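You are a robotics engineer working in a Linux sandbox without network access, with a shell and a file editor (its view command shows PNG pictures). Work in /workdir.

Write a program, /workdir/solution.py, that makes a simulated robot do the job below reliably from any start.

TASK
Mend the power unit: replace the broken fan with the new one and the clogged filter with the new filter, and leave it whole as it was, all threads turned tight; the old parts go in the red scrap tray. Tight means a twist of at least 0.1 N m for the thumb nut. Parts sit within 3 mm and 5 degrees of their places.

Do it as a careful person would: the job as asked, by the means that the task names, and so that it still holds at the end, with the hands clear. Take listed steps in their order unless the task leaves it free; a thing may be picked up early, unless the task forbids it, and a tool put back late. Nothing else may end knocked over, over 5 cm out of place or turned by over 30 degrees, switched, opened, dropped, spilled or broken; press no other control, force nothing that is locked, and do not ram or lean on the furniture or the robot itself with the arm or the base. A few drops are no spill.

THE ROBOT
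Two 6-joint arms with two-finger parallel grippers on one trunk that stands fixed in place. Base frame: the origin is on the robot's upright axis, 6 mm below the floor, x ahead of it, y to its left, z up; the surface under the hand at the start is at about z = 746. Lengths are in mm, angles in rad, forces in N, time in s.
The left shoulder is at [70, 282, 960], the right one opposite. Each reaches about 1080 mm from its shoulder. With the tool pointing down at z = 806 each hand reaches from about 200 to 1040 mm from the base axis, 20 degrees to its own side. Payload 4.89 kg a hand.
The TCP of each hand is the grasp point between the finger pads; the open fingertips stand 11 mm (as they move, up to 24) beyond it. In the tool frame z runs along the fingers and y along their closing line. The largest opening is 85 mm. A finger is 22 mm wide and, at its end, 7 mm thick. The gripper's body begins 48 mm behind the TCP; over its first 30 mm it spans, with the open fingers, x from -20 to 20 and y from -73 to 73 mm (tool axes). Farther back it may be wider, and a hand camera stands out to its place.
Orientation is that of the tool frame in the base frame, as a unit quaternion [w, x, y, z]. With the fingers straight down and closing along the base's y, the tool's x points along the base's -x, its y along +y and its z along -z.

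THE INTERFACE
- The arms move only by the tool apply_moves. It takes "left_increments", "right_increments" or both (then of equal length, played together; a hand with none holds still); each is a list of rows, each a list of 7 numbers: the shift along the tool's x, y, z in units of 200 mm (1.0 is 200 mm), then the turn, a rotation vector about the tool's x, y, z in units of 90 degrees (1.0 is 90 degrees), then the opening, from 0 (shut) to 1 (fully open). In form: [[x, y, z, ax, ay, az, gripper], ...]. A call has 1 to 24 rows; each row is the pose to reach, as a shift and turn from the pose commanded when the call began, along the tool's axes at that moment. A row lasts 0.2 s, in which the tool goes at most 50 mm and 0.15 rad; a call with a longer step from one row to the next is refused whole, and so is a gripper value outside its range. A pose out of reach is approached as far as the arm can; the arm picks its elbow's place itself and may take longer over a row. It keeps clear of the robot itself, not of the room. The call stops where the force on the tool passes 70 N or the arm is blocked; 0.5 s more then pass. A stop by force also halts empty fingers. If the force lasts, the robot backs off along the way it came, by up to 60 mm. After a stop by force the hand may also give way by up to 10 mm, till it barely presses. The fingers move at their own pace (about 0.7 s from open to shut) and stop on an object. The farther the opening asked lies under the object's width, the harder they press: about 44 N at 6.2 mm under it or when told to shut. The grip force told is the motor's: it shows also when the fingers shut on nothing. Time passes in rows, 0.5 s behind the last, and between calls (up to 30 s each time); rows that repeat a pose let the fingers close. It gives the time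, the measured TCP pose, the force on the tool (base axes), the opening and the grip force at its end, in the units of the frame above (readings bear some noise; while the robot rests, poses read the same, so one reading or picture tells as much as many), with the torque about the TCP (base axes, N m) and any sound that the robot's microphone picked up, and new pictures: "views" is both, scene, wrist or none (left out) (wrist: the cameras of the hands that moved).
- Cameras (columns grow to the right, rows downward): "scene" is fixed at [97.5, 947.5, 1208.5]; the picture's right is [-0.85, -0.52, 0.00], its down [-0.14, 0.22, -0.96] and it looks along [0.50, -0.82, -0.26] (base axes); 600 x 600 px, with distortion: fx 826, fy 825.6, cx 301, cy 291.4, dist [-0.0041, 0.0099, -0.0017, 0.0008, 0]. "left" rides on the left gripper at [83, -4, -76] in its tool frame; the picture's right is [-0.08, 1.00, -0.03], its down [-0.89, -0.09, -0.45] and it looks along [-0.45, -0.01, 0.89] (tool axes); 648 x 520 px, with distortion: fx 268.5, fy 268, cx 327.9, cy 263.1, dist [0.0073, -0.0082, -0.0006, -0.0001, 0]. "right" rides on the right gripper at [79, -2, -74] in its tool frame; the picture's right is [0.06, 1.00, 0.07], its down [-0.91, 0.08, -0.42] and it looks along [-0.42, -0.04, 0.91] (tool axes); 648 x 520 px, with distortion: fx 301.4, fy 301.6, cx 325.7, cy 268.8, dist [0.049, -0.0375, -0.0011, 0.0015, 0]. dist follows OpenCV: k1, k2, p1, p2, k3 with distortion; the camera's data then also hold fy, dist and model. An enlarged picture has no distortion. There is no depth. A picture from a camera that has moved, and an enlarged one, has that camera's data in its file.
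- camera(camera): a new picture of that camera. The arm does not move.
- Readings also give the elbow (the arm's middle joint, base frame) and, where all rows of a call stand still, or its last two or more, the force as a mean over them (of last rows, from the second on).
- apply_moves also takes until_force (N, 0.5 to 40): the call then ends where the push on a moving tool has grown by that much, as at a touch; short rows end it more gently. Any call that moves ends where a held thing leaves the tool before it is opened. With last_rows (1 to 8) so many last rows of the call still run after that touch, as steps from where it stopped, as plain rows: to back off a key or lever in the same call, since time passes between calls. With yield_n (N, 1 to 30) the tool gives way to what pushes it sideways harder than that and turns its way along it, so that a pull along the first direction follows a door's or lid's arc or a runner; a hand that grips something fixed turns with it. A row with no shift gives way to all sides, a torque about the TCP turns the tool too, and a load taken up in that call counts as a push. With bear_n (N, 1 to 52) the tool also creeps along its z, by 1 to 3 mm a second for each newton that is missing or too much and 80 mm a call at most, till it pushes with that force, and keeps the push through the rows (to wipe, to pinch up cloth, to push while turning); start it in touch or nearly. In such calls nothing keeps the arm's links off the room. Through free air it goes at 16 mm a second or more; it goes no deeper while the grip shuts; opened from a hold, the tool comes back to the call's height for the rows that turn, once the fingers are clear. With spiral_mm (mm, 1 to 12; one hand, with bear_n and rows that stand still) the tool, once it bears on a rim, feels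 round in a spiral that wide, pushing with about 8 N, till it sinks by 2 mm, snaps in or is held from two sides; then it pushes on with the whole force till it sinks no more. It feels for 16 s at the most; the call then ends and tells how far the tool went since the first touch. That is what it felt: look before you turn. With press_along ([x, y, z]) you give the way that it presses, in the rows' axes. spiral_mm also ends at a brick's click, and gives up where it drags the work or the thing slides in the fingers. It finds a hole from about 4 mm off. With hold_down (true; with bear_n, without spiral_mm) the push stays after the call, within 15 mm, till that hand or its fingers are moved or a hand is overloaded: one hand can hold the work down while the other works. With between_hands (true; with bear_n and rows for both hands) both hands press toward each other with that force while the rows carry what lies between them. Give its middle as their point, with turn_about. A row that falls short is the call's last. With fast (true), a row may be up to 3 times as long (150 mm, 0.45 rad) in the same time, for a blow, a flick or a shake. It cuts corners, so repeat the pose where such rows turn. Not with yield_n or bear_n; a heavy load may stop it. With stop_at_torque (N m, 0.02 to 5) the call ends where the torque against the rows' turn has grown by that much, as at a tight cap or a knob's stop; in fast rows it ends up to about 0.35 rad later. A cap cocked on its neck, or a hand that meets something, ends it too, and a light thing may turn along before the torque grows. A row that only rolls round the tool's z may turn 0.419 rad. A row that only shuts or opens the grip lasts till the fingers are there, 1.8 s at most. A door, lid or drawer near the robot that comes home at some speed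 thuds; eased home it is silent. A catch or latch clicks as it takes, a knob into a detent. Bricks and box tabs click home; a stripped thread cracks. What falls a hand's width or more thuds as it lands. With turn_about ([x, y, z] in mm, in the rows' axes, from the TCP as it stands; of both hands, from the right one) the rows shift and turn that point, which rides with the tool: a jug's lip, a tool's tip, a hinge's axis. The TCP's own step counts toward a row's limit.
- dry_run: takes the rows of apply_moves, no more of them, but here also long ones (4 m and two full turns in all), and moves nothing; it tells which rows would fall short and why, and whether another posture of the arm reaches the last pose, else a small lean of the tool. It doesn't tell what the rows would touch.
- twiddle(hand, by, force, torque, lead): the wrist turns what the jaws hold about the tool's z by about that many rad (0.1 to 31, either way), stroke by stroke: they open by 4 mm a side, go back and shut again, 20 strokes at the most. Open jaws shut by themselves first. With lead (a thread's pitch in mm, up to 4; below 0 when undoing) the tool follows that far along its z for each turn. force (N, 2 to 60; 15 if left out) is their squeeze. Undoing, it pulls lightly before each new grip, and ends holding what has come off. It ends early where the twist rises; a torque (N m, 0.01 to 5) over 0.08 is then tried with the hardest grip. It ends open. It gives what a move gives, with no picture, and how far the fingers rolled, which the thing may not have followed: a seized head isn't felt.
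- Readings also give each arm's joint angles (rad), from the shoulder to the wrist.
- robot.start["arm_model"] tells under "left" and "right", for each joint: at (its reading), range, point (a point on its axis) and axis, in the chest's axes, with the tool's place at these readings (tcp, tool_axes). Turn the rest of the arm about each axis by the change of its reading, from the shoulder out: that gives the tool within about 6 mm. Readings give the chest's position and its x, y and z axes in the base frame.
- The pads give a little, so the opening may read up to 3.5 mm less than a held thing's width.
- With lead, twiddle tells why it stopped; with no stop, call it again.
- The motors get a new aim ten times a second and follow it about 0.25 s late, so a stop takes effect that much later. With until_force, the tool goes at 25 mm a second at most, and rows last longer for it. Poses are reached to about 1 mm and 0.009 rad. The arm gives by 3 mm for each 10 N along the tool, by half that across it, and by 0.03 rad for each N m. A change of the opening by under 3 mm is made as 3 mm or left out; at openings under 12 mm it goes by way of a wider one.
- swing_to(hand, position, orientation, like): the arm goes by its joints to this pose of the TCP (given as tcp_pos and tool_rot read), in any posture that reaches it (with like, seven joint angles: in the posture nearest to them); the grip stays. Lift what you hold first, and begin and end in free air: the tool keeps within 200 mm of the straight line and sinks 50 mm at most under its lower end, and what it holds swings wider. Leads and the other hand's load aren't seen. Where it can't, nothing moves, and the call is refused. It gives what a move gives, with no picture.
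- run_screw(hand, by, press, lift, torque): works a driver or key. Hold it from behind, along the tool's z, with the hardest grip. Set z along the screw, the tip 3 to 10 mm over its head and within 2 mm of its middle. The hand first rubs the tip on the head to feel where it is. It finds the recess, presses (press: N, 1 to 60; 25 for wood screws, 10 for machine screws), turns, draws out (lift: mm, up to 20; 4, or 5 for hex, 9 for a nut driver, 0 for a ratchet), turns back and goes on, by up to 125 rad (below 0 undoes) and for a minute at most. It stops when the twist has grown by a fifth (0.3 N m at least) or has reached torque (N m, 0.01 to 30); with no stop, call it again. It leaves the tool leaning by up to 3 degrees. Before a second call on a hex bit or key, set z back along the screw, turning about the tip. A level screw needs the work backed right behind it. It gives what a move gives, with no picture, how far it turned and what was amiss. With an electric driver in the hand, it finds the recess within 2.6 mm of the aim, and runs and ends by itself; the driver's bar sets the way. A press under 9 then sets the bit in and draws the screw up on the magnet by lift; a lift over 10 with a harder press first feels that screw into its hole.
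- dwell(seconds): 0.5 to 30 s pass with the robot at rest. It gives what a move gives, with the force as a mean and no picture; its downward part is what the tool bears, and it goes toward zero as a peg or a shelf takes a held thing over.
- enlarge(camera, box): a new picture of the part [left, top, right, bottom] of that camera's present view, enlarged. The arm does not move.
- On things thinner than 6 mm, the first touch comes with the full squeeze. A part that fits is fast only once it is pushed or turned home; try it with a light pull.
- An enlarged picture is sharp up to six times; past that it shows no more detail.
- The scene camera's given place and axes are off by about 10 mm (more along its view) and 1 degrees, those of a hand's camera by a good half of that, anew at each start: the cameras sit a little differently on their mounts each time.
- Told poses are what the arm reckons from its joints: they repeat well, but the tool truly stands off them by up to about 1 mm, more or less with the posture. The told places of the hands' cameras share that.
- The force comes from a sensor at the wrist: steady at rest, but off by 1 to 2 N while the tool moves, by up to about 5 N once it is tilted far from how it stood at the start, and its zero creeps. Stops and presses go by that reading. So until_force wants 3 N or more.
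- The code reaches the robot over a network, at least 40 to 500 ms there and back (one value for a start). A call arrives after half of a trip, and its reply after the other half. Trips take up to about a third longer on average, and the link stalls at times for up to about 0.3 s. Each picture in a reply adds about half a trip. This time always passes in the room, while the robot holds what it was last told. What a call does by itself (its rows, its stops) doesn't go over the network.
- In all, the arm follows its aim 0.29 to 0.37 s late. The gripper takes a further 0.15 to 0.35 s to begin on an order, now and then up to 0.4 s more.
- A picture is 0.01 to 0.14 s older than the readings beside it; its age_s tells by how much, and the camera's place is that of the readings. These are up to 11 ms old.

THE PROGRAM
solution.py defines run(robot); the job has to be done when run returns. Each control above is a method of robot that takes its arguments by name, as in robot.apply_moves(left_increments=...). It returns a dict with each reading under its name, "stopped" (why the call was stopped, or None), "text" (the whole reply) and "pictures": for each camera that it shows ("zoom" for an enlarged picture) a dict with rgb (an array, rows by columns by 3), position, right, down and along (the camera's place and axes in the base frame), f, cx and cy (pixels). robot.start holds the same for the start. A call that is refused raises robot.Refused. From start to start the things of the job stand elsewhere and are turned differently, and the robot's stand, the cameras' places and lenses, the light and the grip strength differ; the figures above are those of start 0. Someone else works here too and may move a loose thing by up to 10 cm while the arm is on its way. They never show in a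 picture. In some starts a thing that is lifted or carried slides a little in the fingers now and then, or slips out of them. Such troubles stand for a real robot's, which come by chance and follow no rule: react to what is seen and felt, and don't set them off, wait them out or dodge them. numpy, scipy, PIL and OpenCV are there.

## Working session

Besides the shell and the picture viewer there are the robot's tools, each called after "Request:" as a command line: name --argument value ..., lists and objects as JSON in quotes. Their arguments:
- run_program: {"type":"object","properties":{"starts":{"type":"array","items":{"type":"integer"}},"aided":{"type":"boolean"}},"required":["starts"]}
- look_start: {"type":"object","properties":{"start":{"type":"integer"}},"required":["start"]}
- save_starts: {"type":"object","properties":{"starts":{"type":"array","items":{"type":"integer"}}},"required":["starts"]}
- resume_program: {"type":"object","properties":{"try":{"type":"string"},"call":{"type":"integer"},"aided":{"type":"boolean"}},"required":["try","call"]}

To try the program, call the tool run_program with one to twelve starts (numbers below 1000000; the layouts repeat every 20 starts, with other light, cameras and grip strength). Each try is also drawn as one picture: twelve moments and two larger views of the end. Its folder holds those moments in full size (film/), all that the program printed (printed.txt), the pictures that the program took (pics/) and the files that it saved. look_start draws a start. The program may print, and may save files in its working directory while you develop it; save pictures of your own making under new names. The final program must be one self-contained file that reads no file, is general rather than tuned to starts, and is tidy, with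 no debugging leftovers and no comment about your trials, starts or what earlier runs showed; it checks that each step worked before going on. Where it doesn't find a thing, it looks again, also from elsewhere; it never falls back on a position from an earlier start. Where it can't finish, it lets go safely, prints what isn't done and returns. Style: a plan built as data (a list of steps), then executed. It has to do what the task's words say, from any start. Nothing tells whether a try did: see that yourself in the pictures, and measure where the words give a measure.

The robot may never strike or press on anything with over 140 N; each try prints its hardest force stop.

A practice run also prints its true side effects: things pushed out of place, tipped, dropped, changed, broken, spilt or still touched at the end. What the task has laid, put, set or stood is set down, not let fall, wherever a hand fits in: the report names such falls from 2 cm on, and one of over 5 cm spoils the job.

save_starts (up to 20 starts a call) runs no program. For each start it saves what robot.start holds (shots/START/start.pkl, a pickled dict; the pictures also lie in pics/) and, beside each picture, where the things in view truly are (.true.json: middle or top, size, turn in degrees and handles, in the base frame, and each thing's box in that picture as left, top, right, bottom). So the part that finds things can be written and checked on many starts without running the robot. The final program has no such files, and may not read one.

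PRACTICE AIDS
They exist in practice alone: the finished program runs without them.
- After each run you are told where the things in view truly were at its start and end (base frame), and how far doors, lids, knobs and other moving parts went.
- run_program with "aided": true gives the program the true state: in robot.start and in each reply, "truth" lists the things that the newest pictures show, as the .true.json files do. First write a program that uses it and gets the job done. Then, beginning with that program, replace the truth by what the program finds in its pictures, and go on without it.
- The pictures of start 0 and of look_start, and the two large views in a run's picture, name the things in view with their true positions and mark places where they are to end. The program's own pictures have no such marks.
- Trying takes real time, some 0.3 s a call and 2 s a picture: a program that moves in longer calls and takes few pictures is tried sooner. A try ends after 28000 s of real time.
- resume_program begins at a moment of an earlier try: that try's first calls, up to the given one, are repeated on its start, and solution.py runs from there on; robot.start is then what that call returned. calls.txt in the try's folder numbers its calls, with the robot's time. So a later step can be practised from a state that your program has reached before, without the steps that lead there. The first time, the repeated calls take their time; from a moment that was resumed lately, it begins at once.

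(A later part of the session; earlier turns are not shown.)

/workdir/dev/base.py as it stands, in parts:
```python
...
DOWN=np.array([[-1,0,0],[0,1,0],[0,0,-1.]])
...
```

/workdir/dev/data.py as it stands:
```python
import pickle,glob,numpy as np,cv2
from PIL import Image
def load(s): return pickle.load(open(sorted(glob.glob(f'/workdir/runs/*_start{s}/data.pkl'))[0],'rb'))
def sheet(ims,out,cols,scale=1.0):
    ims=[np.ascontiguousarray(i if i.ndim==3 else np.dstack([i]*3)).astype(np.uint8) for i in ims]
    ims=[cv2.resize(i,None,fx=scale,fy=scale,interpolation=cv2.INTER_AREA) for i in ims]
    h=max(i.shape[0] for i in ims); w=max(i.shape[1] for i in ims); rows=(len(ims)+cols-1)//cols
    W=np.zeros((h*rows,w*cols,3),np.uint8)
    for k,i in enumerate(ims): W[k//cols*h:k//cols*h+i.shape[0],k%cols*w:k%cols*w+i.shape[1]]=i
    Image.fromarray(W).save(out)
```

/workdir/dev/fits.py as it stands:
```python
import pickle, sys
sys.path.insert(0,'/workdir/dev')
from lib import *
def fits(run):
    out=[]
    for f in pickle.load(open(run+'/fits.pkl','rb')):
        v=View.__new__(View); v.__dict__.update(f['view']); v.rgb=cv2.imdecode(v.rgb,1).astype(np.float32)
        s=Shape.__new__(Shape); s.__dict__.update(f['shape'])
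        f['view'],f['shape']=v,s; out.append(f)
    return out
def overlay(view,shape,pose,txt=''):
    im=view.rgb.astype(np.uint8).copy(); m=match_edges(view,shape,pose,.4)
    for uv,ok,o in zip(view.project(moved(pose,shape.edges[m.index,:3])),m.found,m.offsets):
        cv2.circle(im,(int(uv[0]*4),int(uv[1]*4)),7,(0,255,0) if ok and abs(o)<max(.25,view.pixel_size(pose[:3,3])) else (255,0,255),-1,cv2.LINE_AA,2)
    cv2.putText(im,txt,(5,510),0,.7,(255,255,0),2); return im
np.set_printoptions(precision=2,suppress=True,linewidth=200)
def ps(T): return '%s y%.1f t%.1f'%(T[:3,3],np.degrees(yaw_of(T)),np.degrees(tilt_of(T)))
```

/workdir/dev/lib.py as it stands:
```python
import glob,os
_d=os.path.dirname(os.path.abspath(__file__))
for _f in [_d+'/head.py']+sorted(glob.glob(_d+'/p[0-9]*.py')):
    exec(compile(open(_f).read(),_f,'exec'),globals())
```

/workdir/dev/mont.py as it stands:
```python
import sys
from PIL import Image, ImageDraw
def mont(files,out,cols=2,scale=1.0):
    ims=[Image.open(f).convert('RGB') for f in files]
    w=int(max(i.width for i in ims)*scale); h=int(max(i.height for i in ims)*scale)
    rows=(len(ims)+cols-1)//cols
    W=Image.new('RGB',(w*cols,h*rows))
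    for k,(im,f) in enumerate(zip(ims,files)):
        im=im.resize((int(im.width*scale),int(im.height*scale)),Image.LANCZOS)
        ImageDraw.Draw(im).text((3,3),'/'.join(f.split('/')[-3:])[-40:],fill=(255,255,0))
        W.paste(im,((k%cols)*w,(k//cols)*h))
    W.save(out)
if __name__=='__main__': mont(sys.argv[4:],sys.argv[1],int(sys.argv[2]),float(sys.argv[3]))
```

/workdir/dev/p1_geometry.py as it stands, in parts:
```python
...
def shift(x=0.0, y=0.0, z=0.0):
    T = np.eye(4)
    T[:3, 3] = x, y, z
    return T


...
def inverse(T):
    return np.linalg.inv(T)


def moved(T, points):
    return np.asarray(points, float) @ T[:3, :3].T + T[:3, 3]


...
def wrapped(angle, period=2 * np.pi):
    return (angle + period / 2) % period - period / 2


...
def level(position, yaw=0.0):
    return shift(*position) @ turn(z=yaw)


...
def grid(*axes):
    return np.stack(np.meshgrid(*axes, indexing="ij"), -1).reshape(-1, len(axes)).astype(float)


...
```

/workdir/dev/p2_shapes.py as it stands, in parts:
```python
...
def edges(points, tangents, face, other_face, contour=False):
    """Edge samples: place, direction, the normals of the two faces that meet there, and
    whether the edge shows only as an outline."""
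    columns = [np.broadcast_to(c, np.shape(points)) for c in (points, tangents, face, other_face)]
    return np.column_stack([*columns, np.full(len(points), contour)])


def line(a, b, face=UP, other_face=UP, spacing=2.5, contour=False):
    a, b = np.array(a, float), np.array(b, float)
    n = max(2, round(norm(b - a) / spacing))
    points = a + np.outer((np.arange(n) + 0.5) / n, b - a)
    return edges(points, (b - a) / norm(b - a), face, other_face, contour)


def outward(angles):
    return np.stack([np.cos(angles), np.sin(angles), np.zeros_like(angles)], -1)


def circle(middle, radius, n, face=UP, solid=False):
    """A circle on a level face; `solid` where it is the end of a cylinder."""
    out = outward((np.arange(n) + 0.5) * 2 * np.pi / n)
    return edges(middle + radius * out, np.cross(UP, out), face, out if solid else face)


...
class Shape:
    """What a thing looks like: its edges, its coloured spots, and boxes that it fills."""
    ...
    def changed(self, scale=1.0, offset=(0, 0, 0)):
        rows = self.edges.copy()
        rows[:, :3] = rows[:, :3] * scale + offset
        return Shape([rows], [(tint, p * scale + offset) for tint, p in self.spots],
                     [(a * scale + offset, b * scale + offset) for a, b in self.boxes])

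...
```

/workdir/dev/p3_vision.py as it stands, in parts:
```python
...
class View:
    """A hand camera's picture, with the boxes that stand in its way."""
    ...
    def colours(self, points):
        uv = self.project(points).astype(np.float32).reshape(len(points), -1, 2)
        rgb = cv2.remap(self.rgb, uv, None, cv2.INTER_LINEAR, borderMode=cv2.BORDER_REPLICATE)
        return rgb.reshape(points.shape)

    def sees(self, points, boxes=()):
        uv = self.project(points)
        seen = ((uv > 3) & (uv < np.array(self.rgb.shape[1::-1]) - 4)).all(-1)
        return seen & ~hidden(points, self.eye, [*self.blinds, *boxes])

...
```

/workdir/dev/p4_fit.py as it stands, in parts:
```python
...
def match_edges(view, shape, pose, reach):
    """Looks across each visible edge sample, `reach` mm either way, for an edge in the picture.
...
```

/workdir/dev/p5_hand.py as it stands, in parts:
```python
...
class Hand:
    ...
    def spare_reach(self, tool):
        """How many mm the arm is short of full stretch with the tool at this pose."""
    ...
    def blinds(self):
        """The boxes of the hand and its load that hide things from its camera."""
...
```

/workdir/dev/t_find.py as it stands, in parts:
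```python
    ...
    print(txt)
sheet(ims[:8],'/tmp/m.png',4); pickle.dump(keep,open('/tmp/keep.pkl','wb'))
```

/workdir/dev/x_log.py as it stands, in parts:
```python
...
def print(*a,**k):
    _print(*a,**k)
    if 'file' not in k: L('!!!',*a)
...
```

```bash
cd /workdir
cat > dev/t_nut.py <<'E'
from fits import *
from data import sheet
K={'121':1.1757,'126':1.1587,'127':1.179}
def nshape(r0,r1,z0,z1,rh):
    angles = np.arange(36) * np.pi / 18
    fl=[line(r0*out+z0*UP, r1*out+z1*UP, a, b, spacing=(z1-z0)/5, contour=True) for out,a,b in zip(outward(angles), outward(angles - np.pi / 36), outward(angles + np.pi / 36))]
    return Shape(fl+[circle([0,0,z0],r0,28,-UP,True),circle([0,0,z1],r1,28,UP,True),circle([0,0,z1],rh,14)])
data=[]
for s,k in K.items():
    for f in fits('/workdir/runs/007_start'+s):
        if abs(f['shape'].edges[:,0]).max()<9:
            v=f['view']; T=f['pose']; top=moved(T,[0,0,12*k])
            tab={'121':730.9,'126':730.7,'127':737.3}[s]
            if f['tag']=='load':
                tool=v.blinds[0][0]; ray=top-v.eye
                e=moved(inverse(tool),v.eye); r=inverse(tool)[:3,:3]@ray; top=v.eye+ray*(-e[0]/r[0]); kind='hand'
            elif 'load' in f['tag']: continue
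            else:
                z=tab+12*k+(76.4*k if top[2]>800 else 0); ray=top-v.eye; top=v.eye+ray*(z-v.eye[2])/ray[2]; kind='guard' if z>800 else 'table'
            data.append([s,kind,k,v,top])
ims=[]
for kind in ('hand','table','guard'):
  for d in [d for d in data if d[1]==kind]:
    s,_,k,v,top=d; x=np.array([6.1,6.1,1.0,1.63,0,0])
    pose=lambda x: level(top+[x[4],x[5],-12*k])
    sh=lambda x: nshape(x[0],x[1],x[2],12,x[3]).changed(k)
    for reach in (1.0,0.6,0.4):
        m=match_edges(v,sh(x),pose(x),reach)
        def err(x): return np.r_[((moved(pose(x),sh(x).edges[m.index[m.found],:3])-v.eye)*m.planes[m.found]).sum(1),(x[0]-x[1])*3]
        x=least_squares(err,x,loss='soft_l1',f_scale=.15).x
    print(s,kind,x,'rms %.2f'%err(x).std(), moved(inverse(v.blinds[0][0]),top))
    ims.append(overlay(v,sh(x),pose(x)))
sheet(ims[:6],'/tmp/m.png',3,.66)
E
cd dev; python3 t_nut.py; ls ../runs/004_start1/pics/*.png | xargs -n1 basename | tr '\n' ' '
```

```text
121 hand [6.13 6.16 2.28 1.71 0.08 0.04] rms 0.12 [-0.   -0.05 12.34]
121 hand [ 6.    6.29  2.01  1.71 -0.04 -0.1 ] rms 0.18 [ 0.   -0.32 12.77]
126 hand [ 6.11  6.13  2.01  1.69  0.02 -0.01] rms 0.09 [-0.    0.18 13.66]
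126 hand [6.11 6.14 2.28 1.73 0.02 0.05] rms 0.15 [ 0.    0.35 12.47]
127 hand [ 6.12  6.15  2.24  1.67 -0.    0.01] rms 0.13 [ 0.   -0.02 12.67]
127 hand [6.1  6.13 2.13 1.67 0.04 0.05] rms 0.11 [ 0.    0.12 11.48]
121 table [6.33 6.29 2.6  1.7  0.   0.01] rms 0.08 [ 1.25  0.47 58.1 ]
126 table [ 6.39  6.32  2.57  1.72  0.   -0.  ] rms 0.09 [ 0.99 -0.94 60.6 ]
126 table [6.26 6.29 2.19 1.73 0.01 0.03] rms 0.10 [ 1.49  0.51 58.48]
127 table [6.22 6.24 2.19 1.7  0.   0.  ] rms 0.07 [ 1.   -0.27 58.61]
127 table [ 6.34  6.3   2.49  1.71 -0.   -0.02] rms 0.08 [-0.9   0.03 56.95]
121 guard [6.34 6.3  2.59 1.69 0.01 0.01] rms 0.08 [ 0.54 -0.2  57.67]
121 guard [ 6.37  6.32  2.48  1.7  -0.01 -0.02] rms 0.08 [-0.19  0.63 57.27]
126 guard [ 6.36  6.33  2.55  1.71  0.02 -0.03] rms 0.10 [ 0.2  -0.38 57.17]
126 guard [ 6.44  6.36  2.46  1.73 -0.01  0.  ] rms 0.10 [-0.28  0.13 57.77]
127 guard [ 6.33  6.31  2.59  1.69 -0.01 -0.01] rms 0.08 [ 0.92  0.11 57.37]
127 guard [ 6.37  6.34  2.29  1.7  -0.01 -0.03] rms 0.10 [-0.93 -0.23 57.18]
000_left.png 000_right.png 000_scene.png 018_left.png 019_zoom.png 026_left.png 027_left.png 028_zoom.png 037_left.png 038_zoom.png 045_left.png 046_left.png 047_zoom.png 055_left.png 056_zoom.png 059_left.png 060_zoom.png 062_left.png 070_left.png 071_zoom.png 074_left.png 075_zoom.png 076_left.png 085_left.png 086_zoom.png 089_left.png 090_zoom.png 091_left.png 100_left.png 101_zoom.png 102_zoom.png 
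```

```bash
cd /workdir/dev; cat > t_reach.py <<'E'
from fits import *
import json,glob
class R: pass
for s in range(20):
    r=R(); r.start=pickle.load(open(f'../shots/{s}/start.pkl','rb'))
    hs=[Hand(r,'left',1),Hand(r,'right',-1)]
    T={}
    for g in glob.glob(f'../shots/{s}/pics/*true.json'):
        d=json.load(open(g))
        for t in (d if isinstance(d,list) else d.get('things',d)):
            if 'tilt' in t: T[t['name']]=t
    g=T.get('fan guard'); k=g['size'][0]/40; c=np.array(g['centre']); U=level(c-[0,0,72.8*k],np.radians(g['yaw']))
    def sp(p,dz): return max(h.spare_reach(shift(*p)@shift(z=dz)@DOWN) for h in hs)
    near,far=(moved(U,np.array([*st,76])*k) for st in STUDS)
    print(s,c,g['yaw'],'k%.2f'%k,'near %.0f far %.0f far+20 %.0f far+45 %.0f mid %.0f|'%(sp(near,27),sp(far,27),sp(far,47),sp(far,72),sp(c,60)),*['%s %s t%s %.0f'%(n[4:9],np.array(T[n]['centre'][:2]).astype(int),T[n]['tilt'],sp(T[n]['centre'],65)) for n in ('new fan','new filter','red scrap tray') if n in T])
E
python3 t_reach.py
```

```text
0 [874.  21. 831.] -115.0 k1.18 near 26 far -8 far+20 -12 far+45 -17 mid 2| fan [ 715 -201] t0 230 filte [ 873 -230] t0 86 scrap [854 182] t0 91
1 [601.  16. 817.] -85.0 k1.18 near 267 far 215 far+20 211 far+45 204 mid 233| fan [ 680 -201] t0 266 filte [ 574 -182] t0 359 scrap [598 179] t0 334
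2 [670.  34. 825.] -85.0 k1.18 near 218 far 166 far+20 162 far+45 155 mid 185| fan [ 668 -236] t0 287 filte [ 754 -226] t17 201 scrap [602 202] t0 338
3 [876. -37. 818.] -98.0 k1.20 near 20 far 9 far+20 5 far+45 0 mid 9| fan [728 -46] t0 157 filte [ 826 -184] t0 122 scrap [846 172] t0 98
4 [838.   7. 819.] -62.0 k1.23 near 62 far 9 far+20 6 far+45 1 mid 30| fan [ 875 -156] t0 66 filte [ 738 -163] t16 198 scrap [755 186] t0 189
5 [707.  53. 828.] -87.0 k1.27 near 198 far 142 far+20 137 far+45 131 mid 163| fan [ 739 -136] t0 186 filte [ 585 -209] t15 357 scrap [737 206] t0 212
6 [501.  47. 815.] -98.0 k1.15 near 363 far 313 far+20 307 far+45 299 mid 329| fan [605  77] t0 280 filte [ 574 -131] t17 334 scrap [524 225] t0 421
7 [575. 220. 823.] -63.0 k1.18 near 386 far 334 far+20 328 far+45 320 mid 351| fan [450 112] t0 427 filte [499   6] t25 319 scrap [578 392] t0 404
8 [543. 188. 817.] -96.0 k1.15 near 401 far 355 far+20 349 far+45 340 mid 369| fan [646  85] t0 248 filte [544 -83] t16 334 scrap [582 365] t0 399
9 [730.  58. 826.] -95.0 k1.18 near 177 far 128 far+20 124 far+45 117 mid 146| fan [ 687 -122] t0 228 filte [ 835 -186] t16 112 scrap [640 193] t0 299
10 [860.  21. 834.] -105.0 k1.18 near 41 far -1 far+20 -5 far+45 -10 mid 13| fan [ 844 -143] t0 89 filte [ 763 -222] t0 191 scrap [855 184] t0 90
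11 [544. 212. 830.] -79.0 k1.18 near 409 far 358 far+20 351 far+45 342 mid 373| fan [439  12] t0 365 filte [539  77] t0 334 scrap [608 403] t0 373
12 [574.  51. 832.] -101.0 k1.27 near 305 far 252 far+20 246 far+45 239 mid 270| fan [492 -99] t0 385 filte [ 443 -223] t0 495 scrap [668 196] t0 274
13 [643.  61. 831.] -80.0 k1.25 near 256 far 200 far+20 195 far+45 188 mid 220| fan [ 675 -326] t0 300 filte [ 675 -108] t17 232 scrap [642 250] t0 316
14 [486. 106. 831.] -95.0 k1.23 near 407 far 354 far+20 347 far+45 338 mid 370| fan [600 -28] t0 255 filte [ 496 -152] t20 410
15 [654. -41. 826.] -107.0 k1.18 near 207 far 211 far+20 206 far+45 199 mid 202| fan [ 629 -345] t0 349 filte [ 530 -132] t0 373 scrap [657 118] t0 253
16 [850.  36. 829.] -100.0 k1.18 near 59 far 13 far+20 9 far+45 3 mid 30| fan [742 -52] t0 146 filte [ 720 -164] t0 214 scrap [779 191] t0 166
17 [727. -33. 834.] -99.0 k1.23 near 144 far 138 far+20 133 far+45 127 mid 134| fan [ 714 -176] t0 223 filte [ 836 -196] t18 112 scrap [691 173] t0 243
18 [661.  -5. 822.] -114.0 k1.18 near 200 far 190 far+20 185 far+45 179 mid 177| fan [ 677 -289] t0 292 filte [ 656 -219] t18 294 scrap [719 144] t0 207
19 [582.  78. 830.] -88.0 k1.23 near 314 far 261 far+20 255 far+45 247 mid 279| fan [ 485 -104] t0 393 filte [ 493 -199] t21 436 scrap [654 279] t0 311
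```

```bash
cd /workdir
python3 - <<'E'
import json,cv2,numpy as np,glob
for run,a,b in (('007_start127','063_left','064_zoom'),('007_start127','066_left','067_zoom'),('007_start127','195_left','196_zoom')):
    A=cv2.imread(f'runs/{run}/pics/{a}.png');B=cv2.imread(f'runs/{run}/pics/{b}.png')
    ja=json.load(open(f'runs/{run}/pics/{a}.json'));jb=json.load(open(f'runs/{run}/pics/{b}.json'))
    s=ja['f']/jb['f']; x0=ja['cx']-jb['cx']*s;y0=ja['cy']-jb['cy']*s
    print(A[int(y0):int(y0+520*s),int(x0):int(x0+648*s)].mean((0,1)),B.mean((0,1)))
E
ls runs/007_start126/pics/*png | xargs -n1 basename | tr '\n' ' ' | tail -c 500; cat runs/007_start127/pics/064_zoom.json
```

```text
[136.06312882 137.4218452  132.58032485] [143.66314399 139.24338794 130.36744124]
[151.53193577 154.8778769  151.56226583] [142.33960411 139.31774988 132.22408298]
[144.63612362 149.38451697 153.66943255] [138.78775819 136.24937381 134.76215278]
.png 142_zoom.png 145_zoom.png 159_zoom.png 167_zoom.png 170_zoom.png 173_zoom.png 187_zoom.png 190_right.png 196_zoom.png 201_zoom.png 204_zoom.png 217_zoom.png 220_left.png 227_zoom.png 232_left.png 233_zoom.png 235_zoom.png 237_left.png 239_left.png 241_left.png 242_zoom.png 246_zoom.png 251_left.png 252_zoom.png 254_zoom.png 256_left.png 258_left.png 260_left.png 261_zoom.png 264_zoom.png 269_left.png 270_zoom.png 273_zoom.png 275_left.png 277_left.png 279_left.png 280_zoom.png 283_zoom.png {"position": [450.7, 35.1, 1074.8], "right": [-0.0224, 0.9995, 0.0217], "down": [0.8972, 0.0105, 0.4415], "along": [0.441, 0.0293, -0.8971], "f": 1222.9, "cx": 8.6, "cy": 855.9, "age_s": 0.057}
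```

```bash
cd /workdir; python3 dev/mont.py /tmp/m.png 3 .6 runs/007_start127/pics/{060_left,185_left,203_left}.png runs/007_start126/pics/{239_left,241_left,242_zoom}.png
```

```text
(no output)
```

View /tmp/m.png

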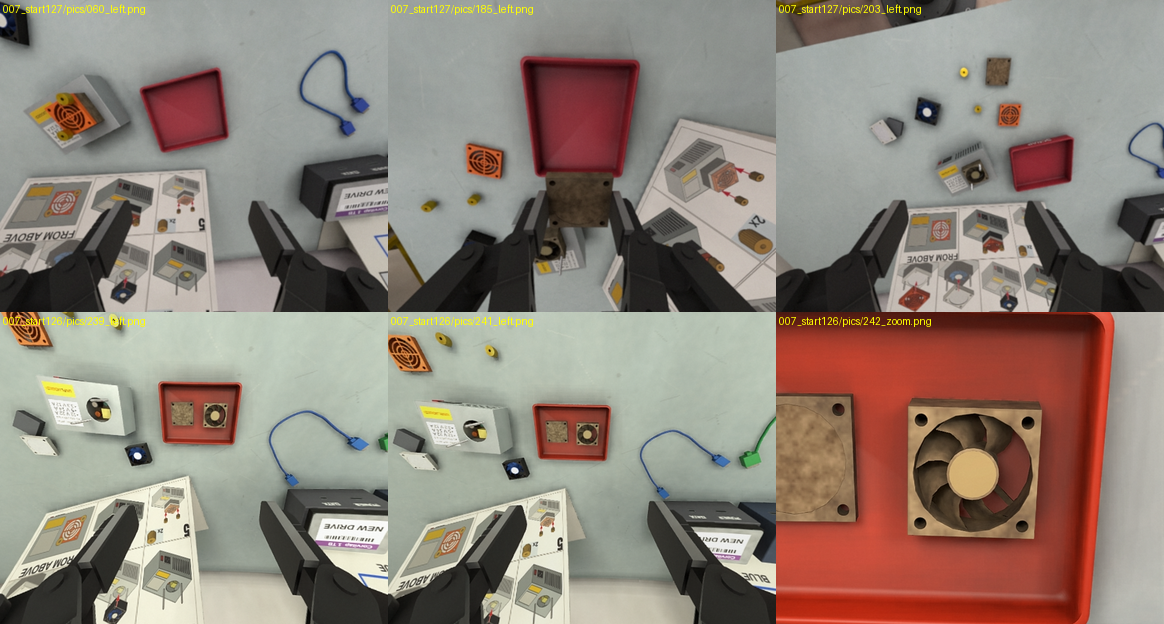

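```bash
cd /workdir/dev; cat > t_col.py <<'E'
from fits import *
import json,glob,os,collections
out=collections.defaultdict(list)
for d in sorted(glob.glob('../shots/*')):
    st=pickle.load(open(d+'/start.pkl','rb'))
    for cam in ('left','right'):
        g=glob.glob(d+f'/pics/*{cam}*true.json')
        if not g: continue
        v=View(st['pictures'][cam],np.eye(4),[])
        js=json.load(open(g[0]))
        for t in (js if isinstance(js,list) else js.get('things',js)):
            if t['name'] in('red scrap tray','fan guard','thumb nut') and 'tilt' in t:
                r={'r':35,'f':15,'t':2}[t['name'][0]]
                P=(grid(np.linspace(-r,r,6),np.linspace(-r,r,6),[3])+t['centre']).reshape(6,6,3)
                if not v.sees(P).all(): continue
                hsv=cv2.cvtColor((v.colours(P)/v.grey).astype(np.float32),cv2.COLOR_RGB2HSV).reshape(-1,3); hsv[:,0]=wrapped(hsv[:,0],360)
                if np.median(hsv[:,1])>.3: out[t['name']].append(np.median(hsv,0))
for k,a in out.items():
    a=np.array(a); print(k,len(a)); print(np.percentile(a,[0,10,50,90,100],axis=0).T)
E
python3 t_col.py
```

```text
fan guard 62
[[11.98 13.52 20.42 24.8  28.  ]
 [ 0.36  0.66  0.79  0.88  0.92]
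 [ 0.67  0.71  0.83  1.02  1.14]]
thumb nut 100
[[ 9.3  23.84 35.29 41.11 46.23]
 [ 0.31  0.52  0.71  0.9   0.98]
 [ 0.09  0.7   0.85  1.07  1.46]]
red scrap tray 64
[[-9.99 -6.34  0.53 10.75 14.07]
 [ 0.6   0.63  0.69  0.77  0.87]
 [ 0.83  0.95  1.12  1.33  1.45]]
```

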